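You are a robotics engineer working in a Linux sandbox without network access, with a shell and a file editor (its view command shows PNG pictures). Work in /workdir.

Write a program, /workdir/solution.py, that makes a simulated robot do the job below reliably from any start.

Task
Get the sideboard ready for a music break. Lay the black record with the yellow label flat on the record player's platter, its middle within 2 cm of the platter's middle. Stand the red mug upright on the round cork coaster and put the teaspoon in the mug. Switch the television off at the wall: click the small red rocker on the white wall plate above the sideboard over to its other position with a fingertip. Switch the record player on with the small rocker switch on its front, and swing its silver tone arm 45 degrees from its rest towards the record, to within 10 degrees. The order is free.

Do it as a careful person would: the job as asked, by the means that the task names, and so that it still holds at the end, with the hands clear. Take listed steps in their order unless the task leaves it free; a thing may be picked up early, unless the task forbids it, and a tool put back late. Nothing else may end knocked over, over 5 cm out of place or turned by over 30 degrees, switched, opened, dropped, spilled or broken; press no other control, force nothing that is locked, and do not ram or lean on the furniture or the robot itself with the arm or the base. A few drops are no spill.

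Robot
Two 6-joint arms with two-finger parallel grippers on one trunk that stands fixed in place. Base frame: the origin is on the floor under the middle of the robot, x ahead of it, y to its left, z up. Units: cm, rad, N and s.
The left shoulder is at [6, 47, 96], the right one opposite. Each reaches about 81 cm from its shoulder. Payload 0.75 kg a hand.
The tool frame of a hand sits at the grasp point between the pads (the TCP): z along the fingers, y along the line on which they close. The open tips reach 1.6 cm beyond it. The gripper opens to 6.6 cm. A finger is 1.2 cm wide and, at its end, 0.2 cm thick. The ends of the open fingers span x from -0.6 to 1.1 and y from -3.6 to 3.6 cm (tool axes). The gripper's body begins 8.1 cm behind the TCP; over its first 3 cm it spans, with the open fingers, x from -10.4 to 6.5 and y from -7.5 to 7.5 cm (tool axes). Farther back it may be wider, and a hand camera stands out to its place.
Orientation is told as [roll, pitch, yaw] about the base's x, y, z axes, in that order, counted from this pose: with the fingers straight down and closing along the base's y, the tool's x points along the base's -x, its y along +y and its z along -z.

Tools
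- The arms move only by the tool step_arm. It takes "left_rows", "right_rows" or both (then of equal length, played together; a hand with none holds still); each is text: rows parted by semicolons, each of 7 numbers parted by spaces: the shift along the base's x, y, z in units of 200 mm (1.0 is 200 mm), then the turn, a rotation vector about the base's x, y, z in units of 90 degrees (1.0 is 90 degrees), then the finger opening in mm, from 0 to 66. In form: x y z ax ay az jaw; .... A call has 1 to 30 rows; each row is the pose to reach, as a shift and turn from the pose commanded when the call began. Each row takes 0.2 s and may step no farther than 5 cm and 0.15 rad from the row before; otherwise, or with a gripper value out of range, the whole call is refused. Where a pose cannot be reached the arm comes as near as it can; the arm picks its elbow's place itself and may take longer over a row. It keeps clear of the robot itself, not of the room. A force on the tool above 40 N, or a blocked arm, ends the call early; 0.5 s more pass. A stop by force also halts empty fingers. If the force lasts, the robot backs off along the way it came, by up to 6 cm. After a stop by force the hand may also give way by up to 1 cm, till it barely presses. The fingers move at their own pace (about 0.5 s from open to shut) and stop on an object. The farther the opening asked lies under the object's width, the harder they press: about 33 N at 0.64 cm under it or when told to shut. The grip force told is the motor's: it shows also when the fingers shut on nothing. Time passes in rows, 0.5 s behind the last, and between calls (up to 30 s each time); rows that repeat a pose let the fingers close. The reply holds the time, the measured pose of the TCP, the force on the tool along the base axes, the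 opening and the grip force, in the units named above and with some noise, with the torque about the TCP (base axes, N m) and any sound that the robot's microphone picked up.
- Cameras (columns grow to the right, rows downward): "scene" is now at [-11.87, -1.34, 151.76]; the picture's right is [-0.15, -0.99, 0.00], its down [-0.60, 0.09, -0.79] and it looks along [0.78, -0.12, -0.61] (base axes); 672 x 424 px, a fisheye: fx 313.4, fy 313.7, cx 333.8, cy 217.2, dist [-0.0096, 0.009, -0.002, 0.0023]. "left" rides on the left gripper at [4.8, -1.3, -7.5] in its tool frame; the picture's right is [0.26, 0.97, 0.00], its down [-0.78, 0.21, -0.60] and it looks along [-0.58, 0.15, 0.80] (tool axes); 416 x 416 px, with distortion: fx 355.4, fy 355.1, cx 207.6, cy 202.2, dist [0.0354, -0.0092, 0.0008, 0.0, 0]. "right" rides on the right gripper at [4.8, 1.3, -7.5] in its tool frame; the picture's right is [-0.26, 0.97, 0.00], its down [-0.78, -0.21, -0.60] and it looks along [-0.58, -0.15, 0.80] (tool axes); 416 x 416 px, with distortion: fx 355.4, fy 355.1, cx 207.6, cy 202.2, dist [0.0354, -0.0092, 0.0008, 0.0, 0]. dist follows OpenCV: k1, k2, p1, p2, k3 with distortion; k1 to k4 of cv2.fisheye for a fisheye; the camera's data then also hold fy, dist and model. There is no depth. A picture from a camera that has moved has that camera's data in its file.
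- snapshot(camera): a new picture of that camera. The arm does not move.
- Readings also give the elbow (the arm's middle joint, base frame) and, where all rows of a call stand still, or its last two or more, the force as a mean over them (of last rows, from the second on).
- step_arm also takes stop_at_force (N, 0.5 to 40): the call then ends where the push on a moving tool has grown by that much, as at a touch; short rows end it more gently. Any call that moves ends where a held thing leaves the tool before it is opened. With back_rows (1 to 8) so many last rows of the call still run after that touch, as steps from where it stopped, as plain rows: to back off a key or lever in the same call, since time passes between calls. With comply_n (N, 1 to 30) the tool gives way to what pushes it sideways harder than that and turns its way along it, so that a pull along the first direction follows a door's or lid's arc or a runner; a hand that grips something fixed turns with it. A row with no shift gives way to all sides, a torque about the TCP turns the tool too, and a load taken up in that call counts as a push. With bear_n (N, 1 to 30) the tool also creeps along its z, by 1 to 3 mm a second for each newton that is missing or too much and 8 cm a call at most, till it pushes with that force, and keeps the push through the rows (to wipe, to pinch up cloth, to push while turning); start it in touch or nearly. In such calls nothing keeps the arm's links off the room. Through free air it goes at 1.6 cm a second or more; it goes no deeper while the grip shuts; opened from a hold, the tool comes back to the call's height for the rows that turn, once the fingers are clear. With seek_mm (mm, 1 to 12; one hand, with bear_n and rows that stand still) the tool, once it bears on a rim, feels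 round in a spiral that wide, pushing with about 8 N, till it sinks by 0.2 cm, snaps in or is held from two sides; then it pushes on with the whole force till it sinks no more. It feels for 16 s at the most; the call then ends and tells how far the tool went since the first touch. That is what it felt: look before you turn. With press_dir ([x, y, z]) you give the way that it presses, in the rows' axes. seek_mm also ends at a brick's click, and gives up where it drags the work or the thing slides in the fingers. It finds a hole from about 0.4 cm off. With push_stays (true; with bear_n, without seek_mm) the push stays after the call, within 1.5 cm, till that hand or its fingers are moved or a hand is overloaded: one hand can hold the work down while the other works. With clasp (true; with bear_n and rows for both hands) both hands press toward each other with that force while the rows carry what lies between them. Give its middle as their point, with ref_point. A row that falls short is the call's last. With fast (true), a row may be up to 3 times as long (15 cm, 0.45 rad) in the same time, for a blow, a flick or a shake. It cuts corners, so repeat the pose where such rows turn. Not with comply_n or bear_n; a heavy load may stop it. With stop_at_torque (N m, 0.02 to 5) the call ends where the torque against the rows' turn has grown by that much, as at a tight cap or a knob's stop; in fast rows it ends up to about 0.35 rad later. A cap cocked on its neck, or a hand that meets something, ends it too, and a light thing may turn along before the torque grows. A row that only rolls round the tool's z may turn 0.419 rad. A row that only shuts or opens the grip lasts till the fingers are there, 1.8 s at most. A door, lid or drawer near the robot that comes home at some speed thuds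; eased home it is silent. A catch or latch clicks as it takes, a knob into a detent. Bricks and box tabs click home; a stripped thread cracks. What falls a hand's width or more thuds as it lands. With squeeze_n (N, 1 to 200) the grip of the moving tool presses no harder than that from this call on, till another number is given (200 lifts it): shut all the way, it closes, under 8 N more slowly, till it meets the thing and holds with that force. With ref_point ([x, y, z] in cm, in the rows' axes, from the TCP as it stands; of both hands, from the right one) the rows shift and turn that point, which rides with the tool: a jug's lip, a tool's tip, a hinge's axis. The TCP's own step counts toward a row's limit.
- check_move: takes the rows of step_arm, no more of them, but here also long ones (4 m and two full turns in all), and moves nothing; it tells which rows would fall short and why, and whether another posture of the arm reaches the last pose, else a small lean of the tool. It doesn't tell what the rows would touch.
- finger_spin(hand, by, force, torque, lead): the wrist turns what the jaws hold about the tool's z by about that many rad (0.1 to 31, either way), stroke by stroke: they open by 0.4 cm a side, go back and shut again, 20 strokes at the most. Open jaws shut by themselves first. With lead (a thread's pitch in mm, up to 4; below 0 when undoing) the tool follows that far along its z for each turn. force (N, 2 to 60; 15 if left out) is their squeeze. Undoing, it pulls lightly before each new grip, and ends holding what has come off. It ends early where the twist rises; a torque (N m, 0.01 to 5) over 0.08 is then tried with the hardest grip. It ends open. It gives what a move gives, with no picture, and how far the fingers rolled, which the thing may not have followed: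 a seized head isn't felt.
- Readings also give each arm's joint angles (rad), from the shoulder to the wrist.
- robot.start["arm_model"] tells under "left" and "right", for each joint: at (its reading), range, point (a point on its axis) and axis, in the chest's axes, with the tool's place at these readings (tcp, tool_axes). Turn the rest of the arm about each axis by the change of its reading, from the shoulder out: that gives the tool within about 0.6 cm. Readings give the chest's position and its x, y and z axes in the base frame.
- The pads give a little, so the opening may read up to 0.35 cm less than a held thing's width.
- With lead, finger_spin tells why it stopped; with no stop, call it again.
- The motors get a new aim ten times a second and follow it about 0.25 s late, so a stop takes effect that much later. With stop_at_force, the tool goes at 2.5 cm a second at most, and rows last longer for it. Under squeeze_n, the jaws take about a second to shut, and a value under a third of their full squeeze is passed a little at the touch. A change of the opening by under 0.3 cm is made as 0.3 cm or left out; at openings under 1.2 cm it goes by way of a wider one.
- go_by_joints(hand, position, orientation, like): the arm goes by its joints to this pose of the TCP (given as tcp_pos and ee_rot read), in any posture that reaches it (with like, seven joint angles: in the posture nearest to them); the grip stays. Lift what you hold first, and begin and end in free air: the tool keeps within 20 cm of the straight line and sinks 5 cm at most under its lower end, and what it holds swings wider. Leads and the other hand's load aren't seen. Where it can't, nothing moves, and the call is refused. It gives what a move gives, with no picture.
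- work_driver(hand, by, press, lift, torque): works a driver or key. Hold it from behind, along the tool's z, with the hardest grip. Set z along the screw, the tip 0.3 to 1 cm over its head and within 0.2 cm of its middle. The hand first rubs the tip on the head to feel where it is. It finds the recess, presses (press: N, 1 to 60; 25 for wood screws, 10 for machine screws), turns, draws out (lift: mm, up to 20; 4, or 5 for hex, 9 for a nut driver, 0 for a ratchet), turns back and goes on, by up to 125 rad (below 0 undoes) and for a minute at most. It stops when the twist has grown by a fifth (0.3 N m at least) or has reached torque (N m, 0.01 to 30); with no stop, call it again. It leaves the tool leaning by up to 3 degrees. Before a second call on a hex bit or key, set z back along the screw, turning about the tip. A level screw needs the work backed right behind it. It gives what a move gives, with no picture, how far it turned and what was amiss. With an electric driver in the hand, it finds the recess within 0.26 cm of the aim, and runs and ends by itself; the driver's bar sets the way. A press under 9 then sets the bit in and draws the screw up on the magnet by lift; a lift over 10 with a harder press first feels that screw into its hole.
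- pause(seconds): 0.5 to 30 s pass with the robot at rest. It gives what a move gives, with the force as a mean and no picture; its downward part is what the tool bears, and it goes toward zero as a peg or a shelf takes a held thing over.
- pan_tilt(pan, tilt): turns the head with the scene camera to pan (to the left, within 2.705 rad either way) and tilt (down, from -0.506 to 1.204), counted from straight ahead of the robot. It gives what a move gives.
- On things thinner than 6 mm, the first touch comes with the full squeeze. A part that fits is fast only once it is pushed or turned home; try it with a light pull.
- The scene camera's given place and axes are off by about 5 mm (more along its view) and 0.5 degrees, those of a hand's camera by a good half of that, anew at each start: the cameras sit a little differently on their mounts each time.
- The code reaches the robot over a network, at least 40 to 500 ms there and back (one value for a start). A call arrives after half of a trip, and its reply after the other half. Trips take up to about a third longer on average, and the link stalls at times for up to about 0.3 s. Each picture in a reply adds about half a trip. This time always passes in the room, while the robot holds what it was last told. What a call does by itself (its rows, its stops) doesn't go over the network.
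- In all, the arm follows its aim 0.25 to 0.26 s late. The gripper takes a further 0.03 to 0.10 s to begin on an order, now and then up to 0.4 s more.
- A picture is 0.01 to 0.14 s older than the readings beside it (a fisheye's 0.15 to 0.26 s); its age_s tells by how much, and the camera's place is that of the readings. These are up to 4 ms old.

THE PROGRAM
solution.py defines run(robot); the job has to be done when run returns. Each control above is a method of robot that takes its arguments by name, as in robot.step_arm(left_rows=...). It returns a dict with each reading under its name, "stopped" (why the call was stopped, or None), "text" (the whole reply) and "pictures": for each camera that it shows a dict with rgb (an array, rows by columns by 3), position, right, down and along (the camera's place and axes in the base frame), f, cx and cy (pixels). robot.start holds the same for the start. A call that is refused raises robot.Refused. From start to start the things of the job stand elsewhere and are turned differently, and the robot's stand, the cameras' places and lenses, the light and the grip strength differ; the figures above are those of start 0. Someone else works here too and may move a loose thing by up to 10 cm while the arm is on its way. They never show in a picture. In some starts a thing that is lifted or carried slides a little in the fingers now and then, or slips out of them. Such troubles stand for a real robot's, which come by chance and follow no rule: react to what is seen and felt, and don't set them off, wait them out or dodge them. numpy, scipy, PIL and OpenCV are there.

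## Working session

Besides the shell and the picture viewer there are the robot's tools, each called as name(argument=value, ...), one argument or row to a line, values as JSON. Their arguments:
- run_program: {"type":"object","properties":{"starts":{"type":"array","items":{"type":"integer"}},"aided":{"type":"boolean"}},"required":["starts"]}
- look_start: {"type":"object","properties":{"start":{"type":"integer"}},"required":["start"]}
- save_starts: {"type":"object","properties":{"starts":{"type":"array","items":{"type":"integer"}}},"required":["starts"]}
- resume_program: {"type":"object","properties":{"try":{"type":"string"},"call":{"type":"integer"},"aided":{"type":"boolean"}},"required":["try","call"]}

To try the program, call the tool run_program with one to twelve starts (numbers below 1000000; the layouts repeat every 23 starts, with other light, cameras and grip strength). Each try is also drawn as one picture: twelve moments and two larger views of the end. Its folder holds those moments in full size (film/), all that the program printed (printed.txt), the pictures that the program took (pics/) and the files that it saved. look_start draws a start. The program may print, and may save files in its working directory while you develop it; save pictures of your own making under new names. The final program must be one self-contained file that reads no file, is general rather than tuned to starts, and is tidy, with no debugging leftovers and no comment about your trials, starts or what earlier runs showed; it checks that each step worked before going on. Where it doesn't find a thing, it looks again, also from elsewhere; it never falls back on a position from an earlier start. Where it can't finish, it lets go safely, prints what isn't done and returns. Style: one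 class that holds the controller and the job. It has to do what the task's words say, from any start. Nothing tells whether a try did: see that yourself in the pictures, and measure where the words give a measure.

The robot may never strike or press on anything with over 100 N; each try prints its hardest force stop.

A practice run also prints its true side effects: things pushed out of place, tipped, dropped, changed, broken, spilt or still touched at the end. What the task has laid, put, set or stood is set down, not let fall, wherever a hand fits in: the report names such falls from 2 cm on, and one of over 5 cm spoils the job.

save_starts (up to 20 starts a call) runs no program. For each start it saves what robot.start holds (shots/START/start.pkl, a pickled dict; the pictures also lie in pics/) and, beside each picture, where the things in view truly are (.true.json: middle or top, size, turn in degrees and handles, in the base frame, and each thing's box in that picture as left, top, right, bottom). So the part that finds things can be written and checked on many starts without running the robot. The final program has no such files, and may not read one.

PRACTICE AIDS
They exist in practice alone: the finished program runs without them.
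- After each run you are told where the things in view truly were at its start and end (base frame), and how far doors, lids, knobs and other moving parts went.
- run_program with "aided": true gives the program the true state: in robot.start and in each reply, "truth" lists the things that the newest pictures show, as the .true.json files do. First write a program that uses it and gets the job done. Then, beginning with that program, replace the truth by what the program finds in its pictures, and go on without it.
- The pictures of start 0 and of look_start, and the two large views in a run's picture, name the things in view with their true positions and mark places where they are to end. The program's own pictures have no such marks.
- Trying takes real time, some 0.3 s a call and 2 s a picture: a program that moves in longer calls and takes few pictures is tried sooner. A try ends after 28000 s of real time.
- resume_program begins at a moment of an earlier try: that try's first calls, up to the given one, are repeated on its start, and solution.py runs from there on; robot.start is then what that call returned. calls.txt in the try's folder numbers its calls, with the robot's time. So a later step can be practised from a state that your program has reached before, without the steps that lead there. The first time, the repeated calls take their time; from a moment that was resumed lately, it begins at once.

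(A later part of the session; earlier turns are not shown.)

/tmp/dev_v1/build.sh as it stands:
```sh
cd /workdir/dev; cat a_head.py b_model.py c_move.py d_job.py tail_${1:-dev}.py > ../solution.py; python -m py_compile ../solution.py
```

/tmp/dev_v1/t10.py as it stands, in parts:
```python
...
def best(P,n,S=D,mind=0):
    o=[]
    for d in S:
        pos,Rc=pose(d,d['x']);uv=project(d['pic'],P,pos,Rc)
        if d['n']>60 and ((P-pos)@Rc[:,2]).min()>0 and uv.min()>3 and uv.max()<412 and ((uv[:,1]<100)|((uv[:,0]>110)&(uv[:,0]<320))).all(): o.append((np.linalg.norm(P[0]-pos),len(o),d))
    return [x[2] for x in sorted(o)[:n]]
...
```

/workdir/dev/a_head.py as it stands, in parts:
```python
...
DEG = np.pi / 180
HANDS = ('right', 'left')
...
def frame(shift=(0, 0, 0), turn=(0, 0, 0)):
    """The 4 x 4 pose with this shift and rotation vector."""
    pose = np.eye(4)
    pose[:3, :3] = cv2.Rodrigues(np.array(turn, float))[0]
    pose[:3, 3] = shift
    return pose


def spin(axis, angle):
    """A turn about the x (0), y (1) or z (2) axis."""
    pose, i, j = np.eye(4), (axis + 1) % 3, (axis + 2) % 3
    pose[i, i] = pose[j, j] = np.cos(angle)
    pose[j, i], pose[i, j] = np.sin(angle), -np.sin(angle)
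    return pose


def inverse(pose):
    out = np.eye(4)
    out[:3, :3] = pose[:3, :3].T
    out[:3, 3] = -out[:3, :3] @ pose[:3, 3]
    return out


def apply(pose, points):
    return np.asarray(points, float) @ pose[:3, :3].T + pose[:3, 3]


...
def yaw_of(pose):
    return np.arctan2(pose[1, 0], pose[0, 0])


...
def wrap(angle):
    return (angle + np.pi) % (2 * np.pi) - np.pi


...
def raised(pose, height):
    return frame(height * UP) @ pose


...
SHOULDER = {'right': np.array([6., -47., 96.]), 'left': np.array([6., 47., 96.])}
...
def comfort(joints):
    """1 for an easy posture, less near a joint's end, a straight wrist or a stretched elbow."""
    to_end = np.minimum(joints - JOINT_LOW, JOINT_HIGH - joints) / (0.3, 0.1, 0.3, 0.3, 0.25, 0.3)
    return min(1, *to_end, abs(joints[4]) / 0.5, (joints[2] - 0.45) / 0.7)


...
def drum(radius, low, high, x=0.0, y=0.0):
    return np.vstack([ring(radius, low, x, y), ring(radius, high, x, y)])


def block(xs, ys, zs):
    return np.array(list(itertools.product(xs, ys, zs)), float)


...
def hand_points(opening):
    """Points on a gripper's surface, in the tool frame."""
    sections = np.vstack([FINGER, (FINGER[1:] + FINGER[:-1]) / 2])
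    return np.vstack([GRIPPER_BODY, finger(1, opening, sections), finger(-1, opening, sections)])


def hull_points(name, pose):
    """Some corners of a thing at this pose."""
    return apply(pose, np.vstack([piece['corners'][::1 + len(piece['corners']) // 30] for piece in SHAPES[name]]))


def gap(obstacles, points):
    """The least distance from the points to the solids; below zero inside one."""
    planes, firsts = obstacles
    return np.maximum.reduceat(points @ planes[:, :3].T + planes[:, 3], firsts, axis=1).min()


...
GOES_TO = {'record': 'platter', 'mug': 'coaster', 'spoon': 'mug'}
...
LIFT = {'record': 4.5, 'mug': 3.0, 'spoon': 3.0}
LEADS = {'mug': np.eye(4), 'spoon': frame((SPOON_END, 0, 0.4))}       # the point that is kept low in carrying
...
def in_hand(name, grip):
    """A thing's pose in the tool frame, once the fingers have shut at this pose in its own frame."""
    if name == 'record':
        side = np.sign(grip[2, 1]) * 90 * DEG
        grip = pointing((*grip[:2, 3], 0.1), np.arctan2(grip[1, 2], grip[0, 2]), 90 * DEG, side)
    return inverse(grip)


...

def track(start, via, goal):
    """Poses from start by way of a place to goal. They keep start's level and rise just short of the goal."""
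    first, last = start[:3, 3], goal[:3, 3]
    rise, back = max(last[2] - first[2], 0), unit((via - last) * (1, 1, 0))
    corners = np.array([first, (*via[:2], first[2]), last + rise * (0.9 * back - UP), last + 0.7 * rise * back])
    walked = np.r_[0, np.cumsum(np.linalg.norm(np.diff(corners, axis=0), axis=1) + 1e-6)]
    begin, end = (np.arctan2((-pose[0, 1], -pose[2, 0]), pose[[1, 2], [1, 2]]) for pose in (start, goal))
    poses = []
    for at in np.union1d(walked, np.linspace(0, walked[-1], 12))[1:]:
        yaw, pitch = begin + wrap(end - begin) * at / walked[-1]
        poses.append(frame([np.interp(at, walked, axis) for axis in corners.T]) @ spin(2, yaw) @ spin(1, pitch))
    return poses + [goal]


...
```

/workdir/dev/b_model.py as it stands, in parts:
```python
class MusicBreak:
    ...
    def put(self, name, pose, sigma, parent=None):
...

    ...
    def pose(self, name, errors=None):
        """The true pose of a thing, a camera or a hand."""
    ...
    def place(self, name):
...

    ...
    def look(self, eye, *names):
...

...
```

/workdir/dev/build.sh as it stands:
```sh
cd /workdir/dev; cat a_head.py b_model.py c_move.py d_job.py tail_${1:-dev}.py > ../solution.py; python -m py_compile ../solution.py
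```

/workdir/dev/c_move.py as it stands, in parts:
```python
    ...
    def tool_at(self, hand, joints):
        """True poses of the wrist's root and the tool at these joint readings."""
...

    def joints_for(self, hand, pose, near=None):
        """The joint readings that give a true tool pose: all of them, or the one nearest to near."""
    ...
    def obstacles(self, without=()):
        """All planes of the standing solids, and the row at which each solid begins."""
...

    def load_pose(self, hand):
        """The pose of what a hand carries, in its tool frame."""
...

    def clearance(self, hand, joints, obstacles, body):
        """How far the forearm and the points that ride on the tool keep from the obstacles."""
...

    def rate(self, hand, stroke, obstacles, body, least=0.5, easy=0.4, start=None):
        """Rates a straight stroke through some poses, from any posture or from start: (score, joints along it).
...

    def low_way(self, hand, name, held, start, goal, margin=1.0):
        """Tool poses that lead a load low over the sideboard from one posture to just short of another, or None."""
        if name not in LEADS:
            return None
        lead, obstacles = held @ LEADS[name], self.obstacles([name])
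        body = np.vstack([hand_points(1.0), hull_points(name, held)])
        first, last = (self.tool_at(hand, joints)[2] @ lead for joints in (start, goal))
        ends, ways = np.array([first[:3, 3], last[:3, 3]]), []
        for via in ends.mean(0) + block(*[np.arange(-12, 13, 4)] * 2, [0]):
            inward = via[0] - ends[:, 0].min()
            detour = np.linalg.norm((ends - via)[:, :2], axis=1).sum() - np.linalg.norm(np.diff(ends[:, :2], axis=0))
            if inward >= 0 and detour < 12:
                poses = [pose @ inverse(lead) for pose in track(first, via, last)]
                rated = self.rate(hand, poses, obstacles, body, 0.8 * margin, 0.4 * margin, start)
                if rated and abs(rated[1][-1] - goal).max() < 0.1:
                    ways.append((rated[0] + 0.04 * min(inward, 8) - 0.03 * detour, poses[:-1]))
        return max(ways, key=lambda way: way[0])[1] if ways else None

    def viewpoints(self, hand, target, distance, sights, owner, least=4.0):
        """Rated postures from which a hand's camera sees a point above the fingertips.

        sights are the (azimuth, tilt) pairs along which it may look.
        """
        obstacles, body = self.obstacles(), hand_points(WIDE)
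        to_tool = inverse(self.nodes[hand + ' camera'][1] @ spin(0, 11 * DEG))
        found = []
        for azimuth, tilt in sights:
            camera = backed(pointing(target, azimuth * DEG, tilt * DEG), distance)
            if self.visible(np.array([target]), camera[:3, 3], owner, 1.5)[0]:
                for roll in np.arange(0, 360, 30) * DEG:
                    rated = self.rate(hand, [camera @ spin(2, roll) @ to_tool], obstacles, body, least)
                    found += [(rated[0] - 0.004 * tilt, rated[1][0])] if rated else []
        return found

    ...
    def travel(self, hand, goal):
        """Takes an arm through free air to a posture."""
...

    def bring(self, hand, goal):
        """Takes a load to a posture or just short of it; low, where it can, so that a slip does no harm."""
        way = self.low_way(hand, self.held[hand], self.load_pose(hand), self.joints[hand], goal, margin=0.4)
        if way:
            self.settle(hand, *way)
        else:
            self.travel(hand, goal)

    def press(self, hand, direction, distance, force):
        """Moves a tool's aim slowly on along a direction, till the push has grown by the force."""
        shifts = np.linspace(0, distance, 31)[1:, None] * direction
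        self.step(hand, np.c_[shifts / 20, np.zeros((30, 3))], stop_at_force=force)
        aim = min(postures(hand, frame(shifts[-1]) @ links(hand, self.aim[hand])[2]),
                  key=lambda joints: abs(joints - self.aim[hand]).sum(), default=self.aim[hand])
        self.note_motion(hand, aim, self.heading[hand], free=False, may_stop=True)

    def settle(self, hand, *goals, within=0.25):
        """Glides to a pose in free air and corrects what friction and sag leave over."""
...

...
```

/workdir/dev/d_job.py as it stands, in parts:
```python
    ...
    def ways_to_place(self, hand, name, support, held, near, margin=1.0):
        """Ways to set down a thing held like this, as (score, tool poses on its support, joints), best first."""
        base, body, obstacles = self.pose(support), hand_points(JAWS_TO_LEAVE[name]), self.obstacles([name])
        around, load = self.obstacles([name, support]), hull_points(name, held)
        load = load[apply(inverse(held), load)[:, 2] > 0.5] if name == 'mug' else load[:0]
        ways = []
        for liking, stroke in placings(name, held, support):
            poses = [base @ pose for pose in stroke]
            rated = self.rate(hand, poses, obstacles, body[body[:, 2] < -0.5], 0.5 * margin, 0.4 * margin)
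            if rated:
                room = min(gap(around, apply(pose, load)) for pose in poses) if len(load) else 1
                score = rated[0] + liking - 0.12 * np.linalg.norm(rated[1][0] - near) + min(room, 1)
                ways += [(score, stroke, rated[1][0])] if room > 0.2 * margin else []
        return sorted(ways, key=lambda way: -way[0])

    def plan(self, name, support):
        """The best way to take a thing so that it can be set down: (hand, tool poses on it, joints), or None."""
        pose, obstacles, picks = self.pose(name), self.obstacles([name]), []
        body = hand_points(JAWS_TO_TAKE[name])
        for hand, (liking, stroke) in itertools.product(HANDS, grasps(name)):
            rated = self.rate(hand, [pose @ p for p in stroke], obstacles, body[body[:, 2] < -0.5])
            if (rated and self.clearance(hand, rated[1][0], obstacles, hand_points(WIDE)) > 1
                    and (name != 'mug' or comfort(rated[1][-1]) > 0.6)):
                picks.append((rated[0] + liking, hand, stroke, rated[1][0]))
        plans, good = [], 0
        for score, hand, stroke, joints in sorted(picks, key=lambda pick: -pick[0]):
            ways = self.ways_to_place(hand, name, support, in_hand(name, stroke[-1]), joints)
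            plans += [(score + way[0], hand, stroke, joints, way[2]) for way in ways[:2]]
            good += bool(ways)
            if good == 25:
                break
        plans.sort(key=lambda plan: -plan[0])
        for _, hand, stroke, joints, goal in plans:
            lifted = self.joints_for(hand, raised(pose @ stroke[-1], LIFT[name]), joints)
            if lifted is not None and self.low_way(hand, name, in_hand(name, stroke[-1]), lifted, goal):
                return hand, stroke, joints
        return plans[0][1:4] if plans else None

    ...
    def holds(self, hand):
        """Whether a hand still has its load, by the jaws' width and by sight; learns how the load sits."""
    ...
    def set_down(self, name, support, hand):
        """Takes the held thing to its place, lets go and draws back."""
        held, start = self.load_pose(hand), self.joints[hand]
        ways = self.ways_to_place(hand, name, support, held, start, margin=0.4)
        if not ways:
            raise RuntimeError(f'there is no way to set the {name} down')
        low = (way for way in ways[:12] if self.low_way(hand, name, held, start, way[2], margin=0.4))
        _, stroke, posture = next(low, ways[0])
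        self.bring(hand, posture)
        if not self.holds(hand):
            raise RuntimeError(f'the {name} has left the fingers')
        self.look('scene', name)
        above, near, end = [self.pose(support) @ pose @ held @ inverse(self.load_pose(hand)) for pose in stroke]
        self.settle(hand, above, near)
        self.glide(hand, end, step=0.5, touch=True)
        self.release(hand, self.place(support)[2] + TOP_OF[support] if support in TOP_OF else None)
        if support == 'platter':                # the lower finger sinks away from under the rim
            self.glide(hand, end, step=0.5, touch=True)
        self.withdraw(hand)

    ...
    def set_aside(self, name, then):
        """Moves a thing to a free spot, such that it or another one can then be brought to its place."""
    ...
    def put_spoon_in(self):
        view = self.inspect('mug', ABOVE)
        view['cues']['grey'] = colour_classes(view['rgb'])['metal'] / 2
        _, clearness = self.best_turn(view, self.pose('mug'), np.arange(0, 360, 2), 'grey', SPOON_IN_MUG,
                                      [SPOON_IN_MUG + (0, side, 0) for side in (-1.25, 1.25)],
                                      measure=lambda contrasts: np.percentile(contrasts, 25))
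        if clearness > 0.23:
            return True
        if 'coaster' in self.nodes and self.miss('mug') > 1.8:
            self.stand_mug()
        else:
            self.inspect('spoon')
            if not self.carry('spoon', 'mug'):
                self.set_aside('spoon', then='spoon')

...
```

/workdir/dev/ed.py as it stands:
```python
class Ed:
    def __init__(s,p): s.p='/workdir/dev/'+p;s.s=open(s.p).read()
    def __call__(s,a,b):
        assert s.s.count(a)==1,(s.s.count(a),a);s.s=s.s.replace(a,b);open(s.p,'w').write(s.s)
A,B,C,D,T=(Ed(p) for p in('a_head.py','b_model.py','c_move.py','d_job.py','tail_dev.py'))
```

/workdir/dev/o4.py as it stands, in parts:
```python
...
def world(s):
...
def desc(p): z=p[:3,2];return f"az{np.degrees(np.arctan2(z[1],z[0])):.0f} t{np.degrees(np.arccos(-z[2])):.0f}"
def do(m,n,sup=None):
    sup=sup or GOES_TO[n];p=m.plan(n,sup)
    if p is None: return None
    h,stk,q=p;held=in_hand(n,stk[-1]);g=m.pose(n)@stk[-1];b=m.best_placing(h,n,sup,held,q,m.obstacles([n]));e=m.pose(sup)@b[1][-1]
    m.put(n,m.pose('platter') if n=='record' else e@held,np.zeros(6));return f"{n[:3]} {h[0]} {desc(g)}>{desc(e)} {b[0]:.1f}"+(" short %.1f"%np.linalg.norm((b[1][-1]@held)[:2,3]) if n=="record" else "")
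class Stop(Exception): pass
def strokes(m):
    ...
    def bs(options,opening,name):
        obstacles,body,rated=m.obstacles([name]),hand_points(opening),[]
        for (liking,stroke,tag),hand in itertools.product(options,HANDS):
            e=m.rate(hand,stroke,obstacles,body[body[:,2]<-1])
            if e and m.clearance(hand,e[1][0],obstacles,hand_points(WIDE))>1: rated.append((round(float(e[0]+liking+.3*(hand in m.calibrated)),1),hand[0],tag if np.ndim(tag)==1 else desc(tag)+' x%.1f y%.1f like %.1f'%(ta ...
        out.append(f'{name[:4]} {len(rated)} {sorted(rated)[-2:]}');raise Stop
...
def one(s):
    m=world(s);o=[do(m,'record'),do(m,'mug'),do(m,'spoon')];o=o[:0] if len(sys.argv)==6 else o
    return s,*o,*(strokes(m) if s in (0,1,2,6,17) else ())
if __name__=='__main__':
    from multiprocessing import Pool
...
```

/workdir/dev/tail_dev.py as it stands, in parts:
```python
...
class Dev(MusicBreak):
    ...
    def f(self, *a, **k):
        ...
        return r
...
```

```bash
cd /workdir/dev && export OMP_NUM_THREADS=1 OPENBLAS_NUM_THREADS=1 && python - <<'E'
from ed import *
D("        if clearness > 0.23:\n","        if clearness > 0.23 and 'spoon' in self.measured:\n")
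s=open('o4.py').read();a=s.index("    h,stk,q=p;");b=s.index("class Stop")
s=s[:a]+'''    h,stk,q=p;held=in_hand(n,stk[-1]);g=m.pose(n)@stk[-1];q0=m.joints_for(h,raised(g,LIFT[n]),q);ways=m.ways_to_place(h,n,sup,held,q0,.4)
    b,w=next(((b,w) for b in ways[:12] for w in [m.low_way(h,n,held,q0,b[2],.4)] if w),(ways[0],None));e=m.pose(sup)@b[1][-1]
    m.put(n,m.pose('platter') if n=='record' else e@held,np.zeros(6))
    return f"{n[:3]} {h[0]} {desc(g)}>{desc(e)} {b[0]:.1f} q{q0[2]:.1f},{b[2][2]:.1f}"+(" short %.1f"%np.linalg.norm((b[1][-1]@held)[:2,3]) if n=="record" else " low" if w else " HIGH")+" %.0fs"%(time.time()-t0)
'''+s[b:]
s=s.replace("sup=sup or GOES_TO[n];","t0=time.time();sup=sup or GOES_TO[n];").replace("+.3*(hand in m.calibrated)","")
s=s.replace("*(strokes(m) if s in (0,1,2,6,17) else ())","*(strokes(m) if len(sys.argv)==6 else ())")
open('o4.py','w').write(s)
E
time python o4.py
```

```text
0 | rec r az-30 t83>az35 t64 0.8 q1.7,1.2 short 1.5 5s | mug r az-130 t34>az-0 t34 2.6 q1.9,1.0 low 4s | spo r az-12 t12>az60 t60 2.7 q2.3,1.0 low 5s
1 | rec r az-50 t78>az30 t64 0.8 q1.2,1.3 short 1.5 1s | mug r az22 t10>az60 t10 2.6 q1.9,0.9 low 3s | spo r az15 t12>az60 t60 3.1 q1.9,1.4 low 4s
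2 | rec l az-40 t78>az-10 t64 1.0 q1.2,2.6 short 1.5 9s | None | spo r az113 t12>az-56 t60 3.2 q1.2,1.9 low 4s
3 | rec r az-30 t83>az35 t64 0.8 q1.7,1.2 short 1.5 5s | mug r az128 t10>az120 t10 2.9 q2.2,1.1 low 4s | spo r az38 t0>az-15 t72 2.4 q1.9,1.4 low 4s
4 | rec r az-30 t83>az35 t64 0.8 q1.7,1.2 short 1.5 5s | mug r az-112 t10>az-75 t10 3.0 q2.2,1.2 low 4s | spo r az-23 t12>az75 t60 3.1 q2.0,1.7 low 7s
5 | rec r az-30 t87>az35 t64 0.8 q1.7,1.2 short 1.5 5s | mug r az-1 t10>az45 t10 3.1 q2.2,1.2 low 4s | spo r az-8 t0>az90 t72 2.4 q2.2,1.5 low 5s
6 | rec r az-30 t83>az35 t58 0.4 q1.6,1.2 short 3.5 3s | mug r az17 t10>az60 t10 2.7 q2.0,0.9 low 3s | spo r az93 t12>az-15 t60 3.1 q1.8,1.3 low 5s
7 | rec r az-30 t83>az35 t58 0.4 q1.6,1.2 short 3.5 3s | mug r az61 t22>az60 t22 2.4 q2.2,0.8 low 3s | spo r az129 t0>az-0 t72 2.4 q1.7,1.3 low 4s
8 | rec r az-30 t83>az35 t64 0.8 q1.7,1.2 short 1.5 6s | mug r az-29 t10>az30 t10 3.1 q2.2,1.2 low 39s | spo r az-1 t0>az75 t72 2.4 q2.1,1.7 low 4s
9 | rec r az-40 t78>az35 t64 0.8 q1.5,1.2 short 1.5 3s | mug r az-4 t10>az60 t10 2.7 q2.0,0.9 low 3s | spo r az154 t0>az30 t72 2.3 q1.2,1.7 HIGH 11s
10 | rec r az-30 t83>az35 t64 0.8 q1.7,1.2 short 1.5 5s | mug r az-70 t22>az-0 t22 2.4 q2.4,0.8 low 4s | spo r az-91 t12>az60 t60 3.0 q1.3,1.2 low 4s
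11 | rec r az-30 t83>az35 t64 0.8 q1.7,1.2 short 1.5 6s | mug r az-94 t34>az15 t34 2.6 q2.2,0.9 low 7s | spo r az-56 t12>az-0 t60 2.7 q1.9,1.0 low 5s
12 | rec r az-30 t83>az35 t64 0.8 q1.7,1.2 short 1.5 5s | mug r az0 t10>az45 t10 3.1 q2.2,1.2 low 3s | spo r az172 t0>az15 t72 2.4 q1.4,1.8 HIGH 6s
13 | rec r az-30 t83>az35 t64 0.8 q1.7,1.2 short 1.5 3s | mug r az-37 t22>az-0 t22 2.5 q2.2,0.8 low 4s | spo r az-152 t12>az-0 t60 2.2 q1.3,1.2 low 3s
14 | rec r az-30 t83>az35 t64 0.8 q1.7,1.2 short 1.5 5s | mug r az84 t10>az75 t10 2.4 q2.4,0.8 low 3s | spo r az-84 t0>az45 t72 2.2 q1.1,1.6 low 3s
15 | rec r az-30 t83>az35 t58 0.4 q1.6,1.2 short 3.5 3s | mug r az44 t34>az45 t34 2.8 q2.3,1.1 low 3s | spo r az-61 t12>az60 t60 3.1 q1.9,1.2 low 6s
16 | rec r az-30 t83>az35 t64 0.8 q1.7,1.2 short 1.5 5s | mug r az82 t10>az75 t10 3.0 q2.4,1.1 low 4s | spo r az103 t12>az-30 t60 3.1 q1.7,1.2 low 5s
17 | rec r az-30 t83>az40 t58 0.0 q1.6,1.2 short 5.1 2s | mug r az-57 t34>az45 t34 2.6 q1.9,1.0 low 4s | spo r az-38 t12>az60 t60 2.6 q1.4,1.0 low 6s
18 | rec r az-30 t83>az35 t64 0.8 q1.7,1.2 short 1.5 5s | mug r az61 t34>az30 t34 2.8 q2.4,1.1 low 10s | spo r az51 t0>az-0 t72 2.3 q1.9,1.3 low 7s
19 | rec r az-30 t83>az35 t64 0.8 q1.7,1.2 short 1.5 4s | mug r az-46 t22>az45 t22 2.8 q2.1,1.0 low 3s | spo r az104 t12>az-15 t60 3.1 q1.8,1.2 low 5s
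20 | rec r az-30 t83>az35 t58 0.3 q1.6,1.2 short 3.5 2s | mug r az-31 t10>az-15 t10 2.9 q2.1,1.0 low 3s | spo r az-128 t0>az75 t72 2.3 q1.4,1.4 low 5s
21 | rec r az-20 t83>az40 t58 0.1 q1.8,1.2 short 5.1 3s | mug r az88 t10>az75 t10 2.5 q2.3,0.8 low 4s | spo r az-47 t24>az60 t48 3.3 q1.6,1.2 low 6s
22 | rec r az-20 t83>az40 t58 0.1 q1.8,1.2 short 5.1 3s | mug r az-82 t22>az-15 t22 2.9 q2.2,1.2 low 3s | spo r az161 t0>az60 t72 2.4 q1.4,1.7 low 3s
real	2m51.505s
user	5m0.045s
sys	0m31.793s
```

```bash
cd /workdir/dev && export OMP_NUM_THREADS=1 OPENBLAS_NUM_THREADS=1 && python - <<'E'
from ed import *
A("(joints[2] - 0.45) / 0.7)", "(joints[2] - 0.35) / 0.75)")
A("- 0.2 * short","- 0.3 * short")
D("comfort(rated[1][-1]) > 0.6)","comfort(rated[1][-1]) > 0.72)")
E
cat > k26.py <<'E'
import sys;S=sys.argv[1:];sys.argv=sys.argv[:1]
from o4 import *
for s in (17,21,6,2): print(s,do(world(s),'record'))
for s in map(int,S):
    m=world(s);do(m,'record');print(do(m,'mug'));n='spoon';print(m.place('mug'),m.place('spoon'))
    h,stk,q=m.plan(n,'mug');held=in_hand(n,stk[-1]);g=m.pose(n)@stk[-1];q0=m.joints_for(h,raised(g,3),q);ways=m.ways_to_place(h,n,'mug',held,q0)
    print(q0,len(ways))
    for b in ways[:14]: print('%.1f'%b[0],desc(m.pose('mug')@b[1][0]),b[2],bool(m.low_way(h,n,held,q0,b[2])))
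    lead=held@LEADS[n];f,l=(m.tool_at(h,j)[2]@lead for j in(q0,ways[0][2]));j=q0
    for p in track(f,(f[:3,3]+l[:3,3])/2,l):
        t=p@inverse(lead);j=m.joints_for(h,t,j if j is not None else q0);print(p[:3,3],desc(t),j,None if j is None else '%.1f %.1f'%(comfort(j),m.clearance(h,j,m.obstacles([n]),np.vstack([hand_points(1),hull_points(n,held)]))))
E
python k26.py 9
```

```text
17 rec r az-30 t83>az40 t58 -0.3 q1.6,1.1 short 3.5 1s
21 rec r az-20 t83>az40 t58 -0.2 q1.8,1.1 short 3.5 2s
6 rec r az-30 t83>az35 t58 0.2 q1.6,1.2 short 3.5 3s
2 rec l az-40 t78>az-10 t64 0.9 q1.2,2.6 short 1.5 5s
mug r az-4 t10>az60 t10 2.8 q2.0,0.9 low 2s
[ 60.6 -19.1  69.4] [ 45.3 -13.6  69. ]
[0.63 0.94 1.18 0.   1.03 1.09] 14
2.2 az30 t72 [ 0.45  0.57  1.72 -0.17 -0.4   0.14] False
2.1 az-15 t72 [ 0.71  0.72  1.41  1.54 -0.91 -1.09] False
2.1 az15 t84 [ 0.57  0.61  1.81  0.44 -0.79 -0.29] False
2.0 az30 t84 [ 0.45  0.6   1.84 -0.11 -0.76  0.07] False
2.0 az-0 t72 [ 0.65  0.63  1.59  1.21 -0.66 -0.9 ] False
2.0 az45 t72 [ 0.35  0.59  1.66 -0.91 -0.53  0.7 ] False
2.0 az-30 t72 [ 0.75  0.86  1.15  1.75 -1.18 -1.22] False
2.0 az-0 t84 [ 0.68  0.67  1.69  0.92 -0.9  -0.6 ] False
1.9 az15 t72 [ 0.56  0.58  1.69  0.66 -0.46 -0.52] False
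1.9 az-15 t84 [ 0.76  0.76  1.49  1.28 -1.08 -0.85] False
1.8 az45 t84 [ 0.33  0.63  1.78 -0.64 -0.83  0.42] False
1.7 az-0 t96 [ 0.71  0.75  1.74  0.77 -1.18 -0.44] False
1.6 az-15 t96 [ 0.79  0.84  1.52  1.11 -1.29 -0.69] False
1.3 az-30 t84 [ 0.8   0.9   1.2   1.53 -1.3  -1.05] False
[ 41.41 -11.59  72.4 ] az-21 t7 [ 0.65  0.93  1.14 -0.11  1.01  1.07] 1.0 3.2
[ 43.37 -12.42  72.4 ] az-16 t13 [ 0.66  0.92  1.14 -0.22  0.96  1.05] 1.0 1.8
[ 45.33 -13.25  72.4 ] az-11 t20 [ 0.67  0.9   1.16 -0.34  0.88  1.04] 1.0 0.3
[ 47.28 -14.09  72.4 ] az-6 t26 [ 0.67  0.87  1.21 -0.46  0.77  1.05] 1.0 -0.4
[ 49.24 -14.92  72.4 ] az-1 t33 [ 0.67  0.84  1.28 -0.6   0.64  1.09] 1.0 -0.2
[ 49.69 -15.12  72.4 ] az1 t34 [ 0.67  0.83  1.3  -0.64  0.61  1.11] 1.0 -0.2
[ 51.2  -15.76  72.4 ] az5 t39 [ 0.66  0.81  1.36 -0.8   0.5   1.2 ] 1.0 0.0
[ 52.07 -16.13  72.4 ] az7 t42 [ 0.65  0.8   1.4  -0.92  0.44  1.27] 0.9 0.4
[ 52.28 -16.22  73.56] az10 t46 [ 0.65  0.75  1.48 -1.1   0.38  1.42] 0.8 2.1
[ 52.66 -16.39  75.64] az15 t52 [ 0.65  0.66  1.6  -1.56  0.31  1.8 ] 0.6 2.2
[ 53.05 -16.55  77.73] az20 t59 [ 0.64  0.58  1.72 -2.15  0.3   2.33] 0.6 2.3
[ 53.43 -16.71  79.81] az25 t65 [ 0.62  0.52  1.82 -2.67  0.37  2.78] 0.7 2.6
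[ 53.81 -16.88  81.9 ] az30 t72 [ 0.58  0.47  1.9   0.11 -0.49 -0.08] 1.0 3.5
[ 59.93 -19.49  81.9 ] az30 t72 [ 0.45  0.57  1.72 -0.17 -0.4   0.14] 0.8 3.5
```

```bash
cd /workdir/dev && export OMP_NUM_THREADS=1 OPENBLAS_NUM_THREADS=1 && python - <<'E'
from ed import *
A("np.array([72, 84, 96, 108]) * DEG","np.array([62, 72, 84, 96, 108]) * DEG")
A("frame((2.5 * np.cos(slope), 0,","frame((4.2 * np.cos(slope), 0,")
A("yield abs(np.cos(slope)), [raised(bowl, height) @ inverse(LEADS[name]) @ grip for height in (11.5, 5, 0)]",
  "yield -4 * (abs(np.cos(slope)) - 0.25) ** 2 - 0.3 * (slope < 70 * DEG), [\n                raised(bowl, height) @ inverse(LEADS[name]) @ grip for height in (11.5, 5, 0)]")
E
cat > k27.py <<'E'
"Monte Carlo: loose things moved by up to 10 cm"
import sys;S=sys.argv[1:];sys.argv=sys.argv[:1]
from o4 import *
def one(a):
    s,n,seed=a;rng=np.random.default_rng(seed);m=world(s);m.put('record',m.pose('platter'),np.zeros(6));o=m.place('player')-[52.4,12,69]
    if n=='spoon': m.put('mug',raised(m.pose('coaster'),.6)@spin(2,rng.uniform(0,6.28)),np.zeros(6))
    p0=m.pose(n)
    for _ in range(200*(seed>0)):
        a=rng.uniform(0,6.28);p=frame(rng.uniform(4,10)*np.array([np.cos(a),np.sin(a),0]))@p0@spin(2,rng.normal()*.3);pts=hull_points(n,p)
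        if gap(m.obstacles([n,'room']),pts+(0,0,.05))>1 and p[0,3]-o[0]>38.5 and p[1,3]-o[1]>-51: m.put(n,p,np.zeros(6));break
    w=m.place(n)-o;y=yaw_of(m.pose(n))/DEG
    return f"{s} {w[:2].round()} {y:.0f} {do(m,n)}"
if __name__=='__main__':
    from multiprocessing import Pool
    n,seed=S[0],int(S[1]);R=Pool(2).map(one,[(s,n,seed*(100+s)) for s in map(int,S[2:])] if S[2:] else [(s,n,seed*(100+s)) for s in range(23)],1)
    print(*[r for r in R if 'low' not in r or S[2:]],sep='\n');print(sum('low' in r for r in R),'low of',len(R))
E
python k27.py spoon 0 9 12; time python k27.py spoon 1; python k27.py mug 1
```

```text
9 [ 45. -14.] 154 spo r az154 t0>az-26 t72 2.2 q1.2,1.2 low 6s
12 [ 44. -21.] 172 spo r az172 t0>az49 t72 2.3 q1.4,1.8 HIGH 9s
1 low of 2
2 [ 42. -34.] 112 None
9 [ 50. -21.] 132 None
12 [ 44. -15.] -151 None
17 [ 51. -15.] -11 spo r az-11 t12>az-0 t60 2.6 q1.2,1.0 HIGH 2s
22 [ 50. -23.] 179 None
18 low of 23
2 [ 40. -45.] 159 None
22 low of 23
real	0m48.819s
user	1m31.179s
sys	0m4.318s
```

```bash
cd /workdir/dev && export OMP_NUM_THREADS=1 OPENBLAS_NUM_THREADS=1 && sed -i 's/^for s in (17,21,6,2).*$//' k26.py && python k26.py 12 | cut -c1-100
```

```text
mug r az-15 t10>az30 t10 3.1 q2.2,1.1 low 4s
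[ 57.6 -20.3  69.4] [ 44.3 -21.1  69. ]
[0.54 0.82 1.43 0.   0.9  0.68] 25
2.1 az15 t72 [ 0.57  0.49  1.86  0.61 -0.54 -0.44] False
2.1 az30 t72 [ 0.46  0.48  1.89 -0.14 -0.48  0.1 ] False
2.0 az-0 t72 [ 0.67  0.54  1.76  1.14 -0.71 -0.79] False
2.0 az45 t72 [ 0.34  0.5   1.84 -0.82 -0.59  0.59] False
2.0 az30 t84 [ 0.45  0.53  1.99 -0.09 -0.84  0.06] False
1.9 az-15 t72 [ 0.74  0.63  1.59  1.49 -0.94 -0.98] False
1.9 az15 t84 [ 0.59  0.54  1.96  0.44 -0.87 -0.26] False
1.9 az-30 t72 [ 0.78  0.75  1.35  1.72 -1.19 -1.11] False
1.8 az-0 t84 [ 0.71  0.59  1.84  0.9  -0.97 -0.54] False
1.8 az-15 t84 [ 0.79  0.69  1.65  1.27 -1.13 -0.76] False
1.7 az60 t72 [ 0.25  0.57  1.71 -1.28 -0.79  0.87] False
1.7 az-30 t84 [ 0.83  0.81  1.39  1.53 -1.33 -0.95] False
1.7 az30 t96 [ 0.45  0.63  2.03 -0.08 -1.19  0.04] False
1.7 az15 t96 [ 0.6   0.64  2.    0.36 -1.2  -0.17] False
[ 39.65 -20.24  72.4 ] az-6 t7 [ 0.56  0.79  1.45 -0.1   0.82  0.72] 1.0 1.0
[ 41.43 -20.28  72.4 ] az-4 t13 [ 0.57  0.76  1.47 -0.2   0.74  0.78] 1.0 -0.6
[ 43.21 -20.32  72.4 ] az-2 t20 [ 0.59  0.73  1.5  -0.33  0.65  0.85] 1.0 -2.0
[ 45.   -20.37  72.4 ] az0 t26 [ 0.6   0.71  1.54 -0.48  0.56  0.96] 1.0 -1.5
[ 46.78 -20.41  72.4 ] az2 t33 [ 0.61  0.69  1.58 -0.7   0.47  1.13] 0.9 -0.9
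[ 47.1  -20.42  72.4 ] az3 t34 [ 0.61  0.69  1.59 -0.74  0.45  1.17] 0.9 -0.8
[ 47.8  -20.43  72.4 ] az4 t36 [ 0.61  0.68  1.61 -0.86  0.42  1.26] 0.8 -0.4
[ 47.95 -20.44  73.15] az5 t39 [ 0.62  0.65  1.66 -0.99  0.4   1.39] 0.8 0.8
[ 48.3  -20.44  74.9 ] az7 t46 [ 0.64  0.58  1.75 -1.36  0.37  1.73] 0.7 2.4
[ 48.65 -20.45  76.65] az9 t52 [ 0.66  0.51  1.85 -1.73  0.4   2.07] 0.8 2.4
[ 49.   -20.46  78.4 ] az11 t59 [ 0.67  0.46  1.94 -2.05  0.46  2.35] 0.9 3.0
[ 49.35 -20.47  80.15] az13 t65 [ 0.68  0.41  2.02 -2.29  0.55  2.56] 1.0 3.2
[ 49.7  -20.48  81.9 ] az15 t72 [ 0.68  0.37  2.09 -2.47  0.66  2.71] 1.0 3.9
[ 56.35 -20.64  81.9 ] az15 t72 [ 0.57  0.49  1.86 -2.54  0.54  2.7 ] 1.0 3.5
```

```bash
cd /workdir/dev && export OMP_NUM_THREADS=1 OPENBLAS_NUM_THREADS=1 && python - <<'E'
from ed import *
A('''def track(start, via, goal):
    """Poses from start by way of a place to goal. They keep start's level and rise just short of the goal."""''',
'''def track(start, via, goal, haste):
    """Poses from start by way of a place to goal. They keep start's level and rise just short of the goal.

    They turn evenly all the way, or haste times as fast.
    """''')
A("begin + wrap(end - begin) * at / walked[-1]","begin + wrap(end - begin) * min(haste * at / walked[-1], 1)")
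A("np.linspace(0, walked[-1], 12))[1:]","np.linspace(0, walked[-1], 10 + 3 * haste))[1:]")
s=C.s;a=s.index("    def low_way(");b=s.index("    def viewpoints(")
C(s[a:b],'''    def low_way(self, hand, name, held, start, stroke, margin=1.0):
        """Tool poses that lead a load low over the sideboard, from a posture to just short of a stroke; or None."""
        if name not in LEADS:
            return None
        lead, obstacles = held @ LEADS[name], self.obstacles([name])
        body = np.vstack([hand_points(1.0), hull_points(name, held)])
        first, last = self.tool_at(hand, start)[2] @ lead, stroke[0] @ lead
        ends, ways = np.array([first[:3, 3], last[:3, 3]]), []
        for haste, via in itertools.product((1, 3), ends.mean(0) + block(*[np.arange(-12, 13, 4)] * 2, [0])):
            inward = via[0] - ends[:, 0].min()
            detour = np.linalg.norm((ends - via)[:, :2], axis=1).sum() - np.linalg.norm(np.diff(ends[:, :2], axis=0))
            if inward >= 0 and detour < 12:
                poses = [pose @ inverse(lead) for pose in track(first, via, last, haste)]
                rated = self.rate(hand, poses, obstacles, body, 0.8 * margin, 0.4 * margin, start)
                if rated and self.rate(hand, stroke, obstacles, body, -np.inf, 0.4 * margin, rated[1][-1]):
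                    ways.append((rated[0] + 0.04 * min(inward, 8) - 0.03 * detour - 0.1 * haste, poses[:-1]))
        return max(ways, key=lambda way: way[0])[1] if ways else None

''')
s=C.s;a=s.index("    def bring(");b=s.index("    def press(")
C(s[a:b],'''    def bring(self, hand, options):
        """Takes a load to the first it can of some (tool poses, posture at their start), and returns these poses.

        It goes low where it can, so that a slip does no harm.
        """
        for stroke, _ in options:
            way = self.low_way(hand, self.held[hand], self.load_pose(hand), self.joints[hand], stroke, margin=0.4)
            if way:
                self.settle(hand, *way)
                return stroke
        self.travel(hand, options[0][1])
        return options[0][0]

''')
D("as (score, tool poses on its support, joints), best first","as (score, tool poses, joints at their start), best first")
D("ways += [(score, stroke, rated[1][0])]","ways += [(score, poses, rated[1][0])]")
D("joints, way[2]) for way in ways[:2]]","joints, way[1]) for way in ways[:2]]")
D("for _, hand, stroke, joints, goal in plans:","for _, hand, stroke, joints, placing in plans:")
D("lifted, goal):","lifted, placing):")
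s=D.s;a=s.index("        held, start = self.load_pose(hand)");b=s.index("        self.settle(hand, above, near)")
D(s[a:b],'''        held = self.load_pose(hand)
        ways = self.ways_to_place(hand, name, support, held, self.joints[hand], margin=0.4)
        if not ways:
            raise RuntimeError(f'there is no way to set the {name} down')
        on_support = inverse(self.pose(support))
        stroke = self.bring(hand, [way[1:] for way in ways[:12]])
        if not self.holds(hand):
            raise RuntimeError(f'the {name} has left the fingers')
        self.look('scene', name)
        slid = held @ inverse(self.load_pose(hand))
        above, near, end = [self.pose(support) @ on_support @ pose @ slid for pose in stroke]
''')
D("self.bring(hand, posture)\n","self.bring(hand, [([above, grip], posture)])\n")
s=open('o4.py').read()
s=s.replace("m.low_way(h,n,held,q0,b[2],.4)","m.low_way(h,n,held,q0,b[1],.4)").replace("e=m.pose(sup)@b[1][-1]","e=b[1][-1]").replace("np.linalg.norm((b[1][-1]@held)[:2,3])","np.linalg.norm((e@held-m.pose(sup))[:2,3])")
s=s.replace("    if p is None: return None\n",'''    if p is None and sup!='free spot' and n!='record':
        def spots(name):
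            ob=m.obstacles([name,'room']);P=apply(m.pose('player'),block(np.arange(-12,17,4),np.arange(-68,-20,4),[0]))
            return sorted([p for p in P if gap(ob,p+np.vstack([drum(4.5,.1,9),drum(2,.1,9)]))>1.5],key=lambda p:max(np.linalg.norm(p-SHOULDER[h]) for h in HANDS))
        out=[];m.free_spots=spots;m.carry=lambda a,b:out.append(do(m,a,b)) or out[-1]
        try: m.set_aside(n,n)
        except RuntimeError: return f'NONE {len(out)}'
        return f'ASIDE {len(out)} {m.place(n).round()} {out[-1]} + {do(m,n)}'
    if p is None: return None
''')
open('o4.py','w').write(s)
s=open('k27.py').read().replace("if 'low' not in r or S[2:]","if 'low' not in r or 'ASIDE' in r or 'HIGH' in r or S[2:]");open('k27.py','w').write(s)
E
python k27.py spoon 0 9 12; time python k27.py spoon 1; python k27.py mug 0 2 8
```

```text
9 [ 45. -14.] 154 spo r az154 t0>az4 t72 2.1 q1.2,1.6 low 7s
12 [ 44. -21.] 172 spo r az172 t0>az19 t72 2.2 q1.4,1.9 low 6s
2 low of 2
2 [ 42. -34.] 112 ASIDE 1 [40.  0. 69.] spo r az112 t0>az10 t0 2.5 q1.5,0.9 low 2s + spo l az10 t12>az-62 t60 2.0 q1.0,1.1 low 5s
9 [ 50. -21.] 132 ASIDE 1 [ 40. -12.  69.] spo r az-48 t24>az170 t24 2.4 q1.4,1.1 low 2s + spo r az-10 t24>az61 t48 2.9 q1.7,1.3 low 7s
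12 [ 44. -15.] -151 ASIDE 1 [ 40. -12.  69.] spo r az29 t12>az170 t12 2.5 q1.4,1.4 low 2s + spo r az-10 t24>az72 t48 2.9 q1.7,1.4 low 9s
17 [ 51. -15.] -11 spo r az-11 t12>az-0 t60 2.6 q1.2,1.0 HIGH 3s
22 [ 50. -23.] 179 ASIDE 4 [ 40. -11.  69.] spo r az-1 t24>az-80 t24 1.9 q1.6,1.0 low 1s + spo r az100 t12>az-3 t60 2.8 q1.6,1.3 low 5s
22 low of 23
2 [ 40. -49.] -176 ASIDE 1 [40.  8. 69.] mug r az-41 t46>az125 t46 2.2 q1.9,0.9 low 2s + mug l az-100 t34>az-60 t34 2.8 q1.8,0.9 low 7s
8 [ 40. -43.] 1 mug r az-29 t10>az30 t10 3.1 q2.2,1.2 low 82s
2 low of 2
real	1m47.988s
user	2m58.626s
sys	0m14.539s
```

```bash
cd /workdir/dev && export OMP_NUM_THREADS=1 OPENBLAS_NUM_THREADS=1 && python - <<'E'
from ed import *
C('''        room = min(self.clearance(hand, joints, obstacles, body) for joints in best[1])
        return (best[0] + min(room - least, 2.5) / 2, best[1]) if room >= least else None
''','''        spare = 2.5
        for joints in best[1]:
            spare = min(spare, self.clearance(hand, joints, obstacles, body) - least)
            if spare < 0:
                return None
        return best[0] + spare / 2, best[1]
''')
D("for _, hand, stroke, joints, placing in plans:","for _, hand, stroke, joints, placing in plans[:16]:")
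D("lifted, placing):","lifted, placing, 0.7):")
C("start, stroke, margin=1.0):","start, stroke, margin):")
E
python k27.py mug 0 8 18; sh build.sh
```

```text
8 [ 40. -43.] 1 mug r az-29 t10>az30 t10 3.1 q2.2,1.2 low 10s
18 [ 42. -42.] -164 mug r az-44 t22>az45 t22 2.4 q2.1,0.7 low 4s
2 low of 2
```

run_program(
  starts=[207,209,201,210],
  aided=true,
)

```text
start 207: the program ran to its end; ended at 322 s after 181 calls; force stops 0; side effects: none; picture: runs/016_start207/film.png
truly, at the start (base frame, cm): sea songs record middle [60.0, -31.0, 78.1], turned 90.0 degrees; record player platter top [52.4, 16.0, 76.4], turned 90.0 degrees; red mug middle [40.6, -42.8, 73.5], turned -25.0 degrees; cork coaster middle [65.4, -14.0, 69.3], turned 93.0 degrees; teaspoon middle [40.6, -33.0, 69.3], turned -102.0 degrees; television fused spur switch middle [75.4, -29.3, 96.8], turned to 12.0 degrees (shut -12.0, open 12.0); record player switch middle [38.9, 0.0, 72.4], turned to -12.0 degrees (shut -12.0, open 12.0); tone arm middle [50.9, 0.0, 77.7], turned to 0.0 degrees (shut 0.0, open 55.0); platter middle [52.4, 16.0, 75.8], turned to 0.0 degrees (shut 0.0, open 360.0); record player middle [52.4, 12.0, 72.9], turned -90.0 degrees
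truly, at the end (base frame, cm): sea songs record middle [52.1, 15.6, 76.5], turned -132.0 degrees; record player platter top [52.4, 16.0, 76.4], turned 171.0 degrees; red mug middle [65.4, -12.0, 74.1], turned 83.0 degrees; cork coaster middle [65.5, -13.9, 69.3], turned 93.0 degrees; record player switch middle [38.9, 0.0, 72.4], turned to 12.0 degrees (shut -12.0, open 12.0); tone arm middle [53.9, 7.1, 77.7], turned to 45.2 degrees (shut 0.0, open 55.0); television button middle [70.9, -64.0, 110.5], slid to -0.0 (shut 0.0, open 0.2); volume dial middle [47.4, -59.0, 73.5], turned to 0.0 degrees (shut 0.0, open 240.0); tuning dial middle [47.4, -65.0, 73.5], turned to 0.0 degrees (shut 0.0, open 270.0); house blend capsule middle [40.0, -58.0, 70.3], turned 90.0 degrees; radio middle [54.4, -56.0, 85.5], turned -90.0 degrees
truly, parts that move: television fused spur switch turns from -12 (shut) to 12 (open) degrees: 12 at the start, -12 to 12 on the way, -12 at the end; record player switch turns from -12 (shut) to 12 (open) degrees: -12 at the start, -12 to 12 on the way, 12 at the end; tone arm turns from 0 (shut) to 55 (open) degrees: 0 at the start, 0 to 45.2 on the way, 45.2 at the end; platter turns from 0 (shut) to 360 (open) degrees: 0 at the start, -2149.5 to 4.6 on the way, -2149.5 at the end; volume dial turns from 0 (shut) to 240 (open) degrees: 0 at the start, 0 to 0 on the way, 0 at the end; tuning dial turns from 0 (shut) to 270 (open) degrees: 0 at the start, 0 to 0 on the way, 0 at the end; television button slides from 0 (shut) to 2 (open) mm: -0 at the start, -0 to -0 on the way, -0 at the end; right games cupboard door turns from 0 (shut) to 95 (open) degrees: 0 at the start, 0 to 0 on the way, 0 at the end

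start 209: the program ran to its end; ended at 433 s after 229 calls; force stops 0; side effects: none; picture: runs/016_start209/film.png
truly, at the start (base frame, cm): sea songs record middle [60.0, -11.0, 78.1], turned 90.0 degrees; record player platter top [52.4, 36.0, 76.4], turned 90.0 degrees; red mug middle [38.6, -29.3, 73.5], turned -176.0 degrees; cork coaster middle [62.3, 8.1, 69.3], turned 82.0 degrees; teaspoon middle [44.4, -7.4, 69.3], turned 23.0 degrees; record player switch middle [38.9, 20.0, 72.4], turned to -12.0 degrees (shut -12.0, open 12.0); tone arm middle [50.9, 20.0, 77.7], turned to 0.0 degrees (shut 0.0, open 55.0); tuning dial middle [47.4, -45.0, 73.5], turned to 0.0 degrees (shut 0.0, open 270.0); platter middle [52.4, 36.0, 75.8], turned to 0.0 degrees (shut 0.0, open 360.0); record player middle [52.4, 32.0, 72.9], turned -90.0 degrees
truly, at the end (base frame, cm): sea songs record middle [52.3, 35.1, 76.5], turned -132.0 degrees; record player platter top [52.4, 36.0, 76.4], turned -166.0 degrees; red mug middle [63.7, 9.0, 74.1], turned 27.0 degrees; cork coaster middle [62.3, 8.1, 69.3], turned 82.0 degrees; record player switch middle [38.9, 20.0, 72.4], turned to 12.0 degrees (shut -12.0, open 12.0); tone arm middle [53.8, 27.0, 77.7], turned to 44.6 degrees (shut 0.0, open 55.0); tuning dial middle [47.4, -45.0, 73.5], turned to 0.0 degrees (shut 0.0, open 270.0)
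truly, parts that move: record player switch turns from -12 (shut) to 12 (open) degrees: -12 at the start, -12 to 12 on the way, 12 at the end; tone arm turns from 0 (shut) to 55 (open) degrees: 0 at the start, 0 to 44.6 on the way, 44.6 at the end; tuning dial turns from 0 (shut) to 270 (open) degrees: 0 at the start, 0 to 0 on the way, 0 at the end; platter turns from 0 (shut) to 360 (open) degrees: 0 at the start, -2600 to 0.2 on the way, -2600 at the end; volume dial turns from 0 (shut) to 240 (open) degrees: 0 at the start, 0 to 0 on the way, 0 at the end; left games cupboard door turns from 0 (shut) to 95 (open) degrees: 0 at the start, 0 to 0 on the way, 0 at the end; record drawer slides from 0 (shut) to 300 (open) mm: 0 at the start, 0 to 0 on the way, 0 at the end; right games cupboard door turns from 0 (shut) to 95 (open) degrees: 0 at the start, 0 to 0 on the way, 0 at the end
Trouble: there is no way to set the mug down
Trouble: cannot reach the wall rocker
Trouble: cannot reach the wall rocker
Trouble: cannot reach the wall rocker
Trouble: cannot reach the wall rocker
Trouble: cannot reach the wall rocker
Trouble: cannot reach the wall rocker
Not done: switch the television off (cannot reach the wall rocker).

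start 201: the program ran to its end; ended at 522 s after 266 calls; force stops 2, the hardest at 40 N; side effects: none; picture: runs/016_start201/film.png
truly, at the start (base frame, cm): sea songs record middle [60.0, -26.0, 78.1], turned 90.0 degrees; record player platter top [52.4, 21.0, 76.4], turned 90.0 degrees; red mug middle [39.8, -32.9, 73.5], turned -42.0 degrees; cork coaster middle [65.1, -12.8, 69.3], turned -151.0 degrees; teaspoon middle [46.5, -16.3, 69.3], turned -128.0 degrees; television fused spur switch middle [75.4, -24.3, 96.8], turned to 12.0 degrees (shut -12.0, open 12.0); record player switch middle [38.9, 5.0, 72.4], turned to -12.0 degrees (shut -12.0, open 12.0); tone arm middle [50.9, 5.0, 77.7], turned to 0.0 degrees (shut 0.0, open 55.0); platter middle [52.4, 21.0, 75.8], turned to 0.0 degrees (shut 0.0, open 360.0); record player middle [52.4, 17.0, 72.9], turned -90.0 degrees
truly, at the end (base frame, cm): sea songs record middle [52.1, 21.1, 76.5], turned -24.0 degrees; record player platter top [52.4, 21.0, 76.4], turned -91.0 degrees; red mug middle [66.4, -12.3, 74.1], turned 21.0 degrees; cork coaster middle [65.1, -12.8, 69.3], turned -151.0 degrees; teaspoon middle [66.6, -12.5, 76.0], turned 94.0 degrees; record player switch middle [38.9, 5.0, 72.4], turned to 12.0 degrees (shut -12.0, open 12.0); tone arm middle [53.5, 11.7, 77.7], turned to 42.2 degrees (shut 0.0, open 55.0); television button middle [70.9, -59.0, 110.5], slid to -0.0 (shut 0.0, open 0.2); tuning dial middle [47.4, -60.0, 73.5], turned to 0.0 degrees (shut 0.0, open 270.0); volume dial middle [47.4, -54.0, 73.5], turned to 0.0 degrees (shut 0.0, open 240.0); house blend capsule middle [40.0, -53.0, 70.3], turned 90.0 degrees; radio middle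 [54.4, -51.0, 85.5], turned -90.0 degrees
truly, parts that move: television fused spur switch turns from -12 (shut) to 12 (open) degrees: 12 at the start, -12 to 12 on the way, -12 at the end; record player switch turns from -12 (shut) to 12 (open) degrees: -12 at the start, -12 to 12 on the way, 12 at the end; tone arm turns from 0 (shut) to 55 (open) degrees: 0 at the start, 0 to 45.2 on the way, 42.2 at the end; platter turns from 0 (shut) to 360 (open) degrees: 0 at the start, -2904.2 to 5.7 on the way, -2904.2 at the end; tuning dial turns from 0 (shut) to 270 (open) degrees: 0 at the start, 0 to 0 on the way, 0 at the end; volume dial turns from 0 (shut) to 240 (open) degrees: 0 at the start, 0 to 0 on the way, 0 at the end; television button slides from 0 (shut) to 2 (open) mm: -0 at the start, -0 to -0 on the way, -0 at the end; left games cupboard door turns from 0 (shut) to 95 (open) degrees: 0 at the start, 0 to 0 on the way, 0 at the end
Trouble: the mug is no longer where it was
Trouble: the right arm cannot follow its line
Trouble: the right arm cannot follow its line
Trouble: the right arm cannot follow its line
Trouble: the right arm cannot follow its line
Trouble: the right arm cannot follow its line

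start 210: the program ran to its end; ended at 398 s after 208 calls; force stops 0; side effects: none; picture: runs/016_start210/film.png
truly, at the start (base frame, cm): sea songs record middle [60.0, -31.0, 78.1], turned 90.0 degrees; record player platter top [52.4, 16.0, 76.4], turned 90.0 degrees; red mug middle [39.5, -50.4, 73.5], turned -7.0 degrees; cork coaster middle [51.9, -11.9, 69.3], turned 4.0 degrees; teaspoon middle [44.8, -25.1, 69.3], turned -52.0 degrees; record player switch middle [38.9, 0.0, 72.4], turned to -12.0 degrees (shut -12.0, open 12.0); tone arm middle [50.9, 0.0, 77.7], turned to 0.0 degrees (shut 0.0, open 55.0); platter middle [52.4, 16.0, 75.8], turned to 0.0 degrees (shut 0.0, open 360.0); radio middle [54.4, -56.0, 85.5], turned -90.0 degrees; record player middle [52.4, 12.0, 72.9], turned -90.0 degrees; jar candle middle [60.0, -31.0, 73.5], turned 90.0 degrees; volume dial middle [47.4, -59.0, 73.5], turned to 0.0 degrees (shut 0.0, open 240.0); house blend capsule middle [40.0, -58.0, 70.3], turned 90.0 degrees
truly, at the end (base frame, cm): sea songs record middle [51.9, 16.5, 76.5], turned 97.0 degrees; record player platter top [52.4, 16.0, 76.4], turned 33.0 degrees; red mug middle [53.5, -12.1, 74.1], turned -16.0 degrees; cork coaster middle [52.0, -11.8, 69.3], turned 5.0 degrees; teaspoon middle [52.1, -9.9, 76.0], turned 169.0 degrees; record player switch middle [38.9, 0.0, 72.4], turned to 12.0 degrees (shut -12.0, open 12.0); tone arm middle [53.8, 7.0, 77.7], turned to 44.7 degrees (shut 0.0, open 55.0); television button middle [70.9, -64.0, 110.5], slid to -0.0 (shut 0.0, open 0.2); house blend capsule middle [40.0, -58.0, 70.3], turned 90.0 degrees; tuning dial middle [47.4, -65.0, 73.5], turned to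 0.0 degrees (shut 0.0, open 270.0); radio middle [54.4, -56.0, 85.5], turned -90.0 degrees
truly, parts that move: record player switch turns from -12 (shut) to 12 (open) degrees: -12 at the start, -12 to 12 on the way, 12 at the end; tone arm turns from 0 (shut) to 55 (open) degrees: 0 at the start, 0 to 44.7 on the way, 44.7 at the end; platter turns from 0 (shut) to 360 (open) degrees: 0 at the start, -3330.5 to 4.3 on the way, -3330.5 at the end; volume dial turns from 0 (shut) to 240 (open) degrees: 0 at the start, 0 to 0 on the way, 0 at the end; tuning dial turns from 0 (shut) to 270 (open) degrees: 0 at the start, 0 to 0 on the way, 0 at the end; television button slides from 0 (shut) to 2 (open) mm: -0 at the start, -0 to -0 on the way, -0 at the end; television fused spur switch turns from -12 (shut) to 12 (open) degrees: 12 at the start, -12 to 12 on the way, -12 at the end; left games cupboard door turns from 0 (shut) to 95 (open) degrees: 0 at the start, 0 to 0 on the way, 0 at the end
Trouble: the spoon is no longer where it was
Trouble: cannot find the spoon
```

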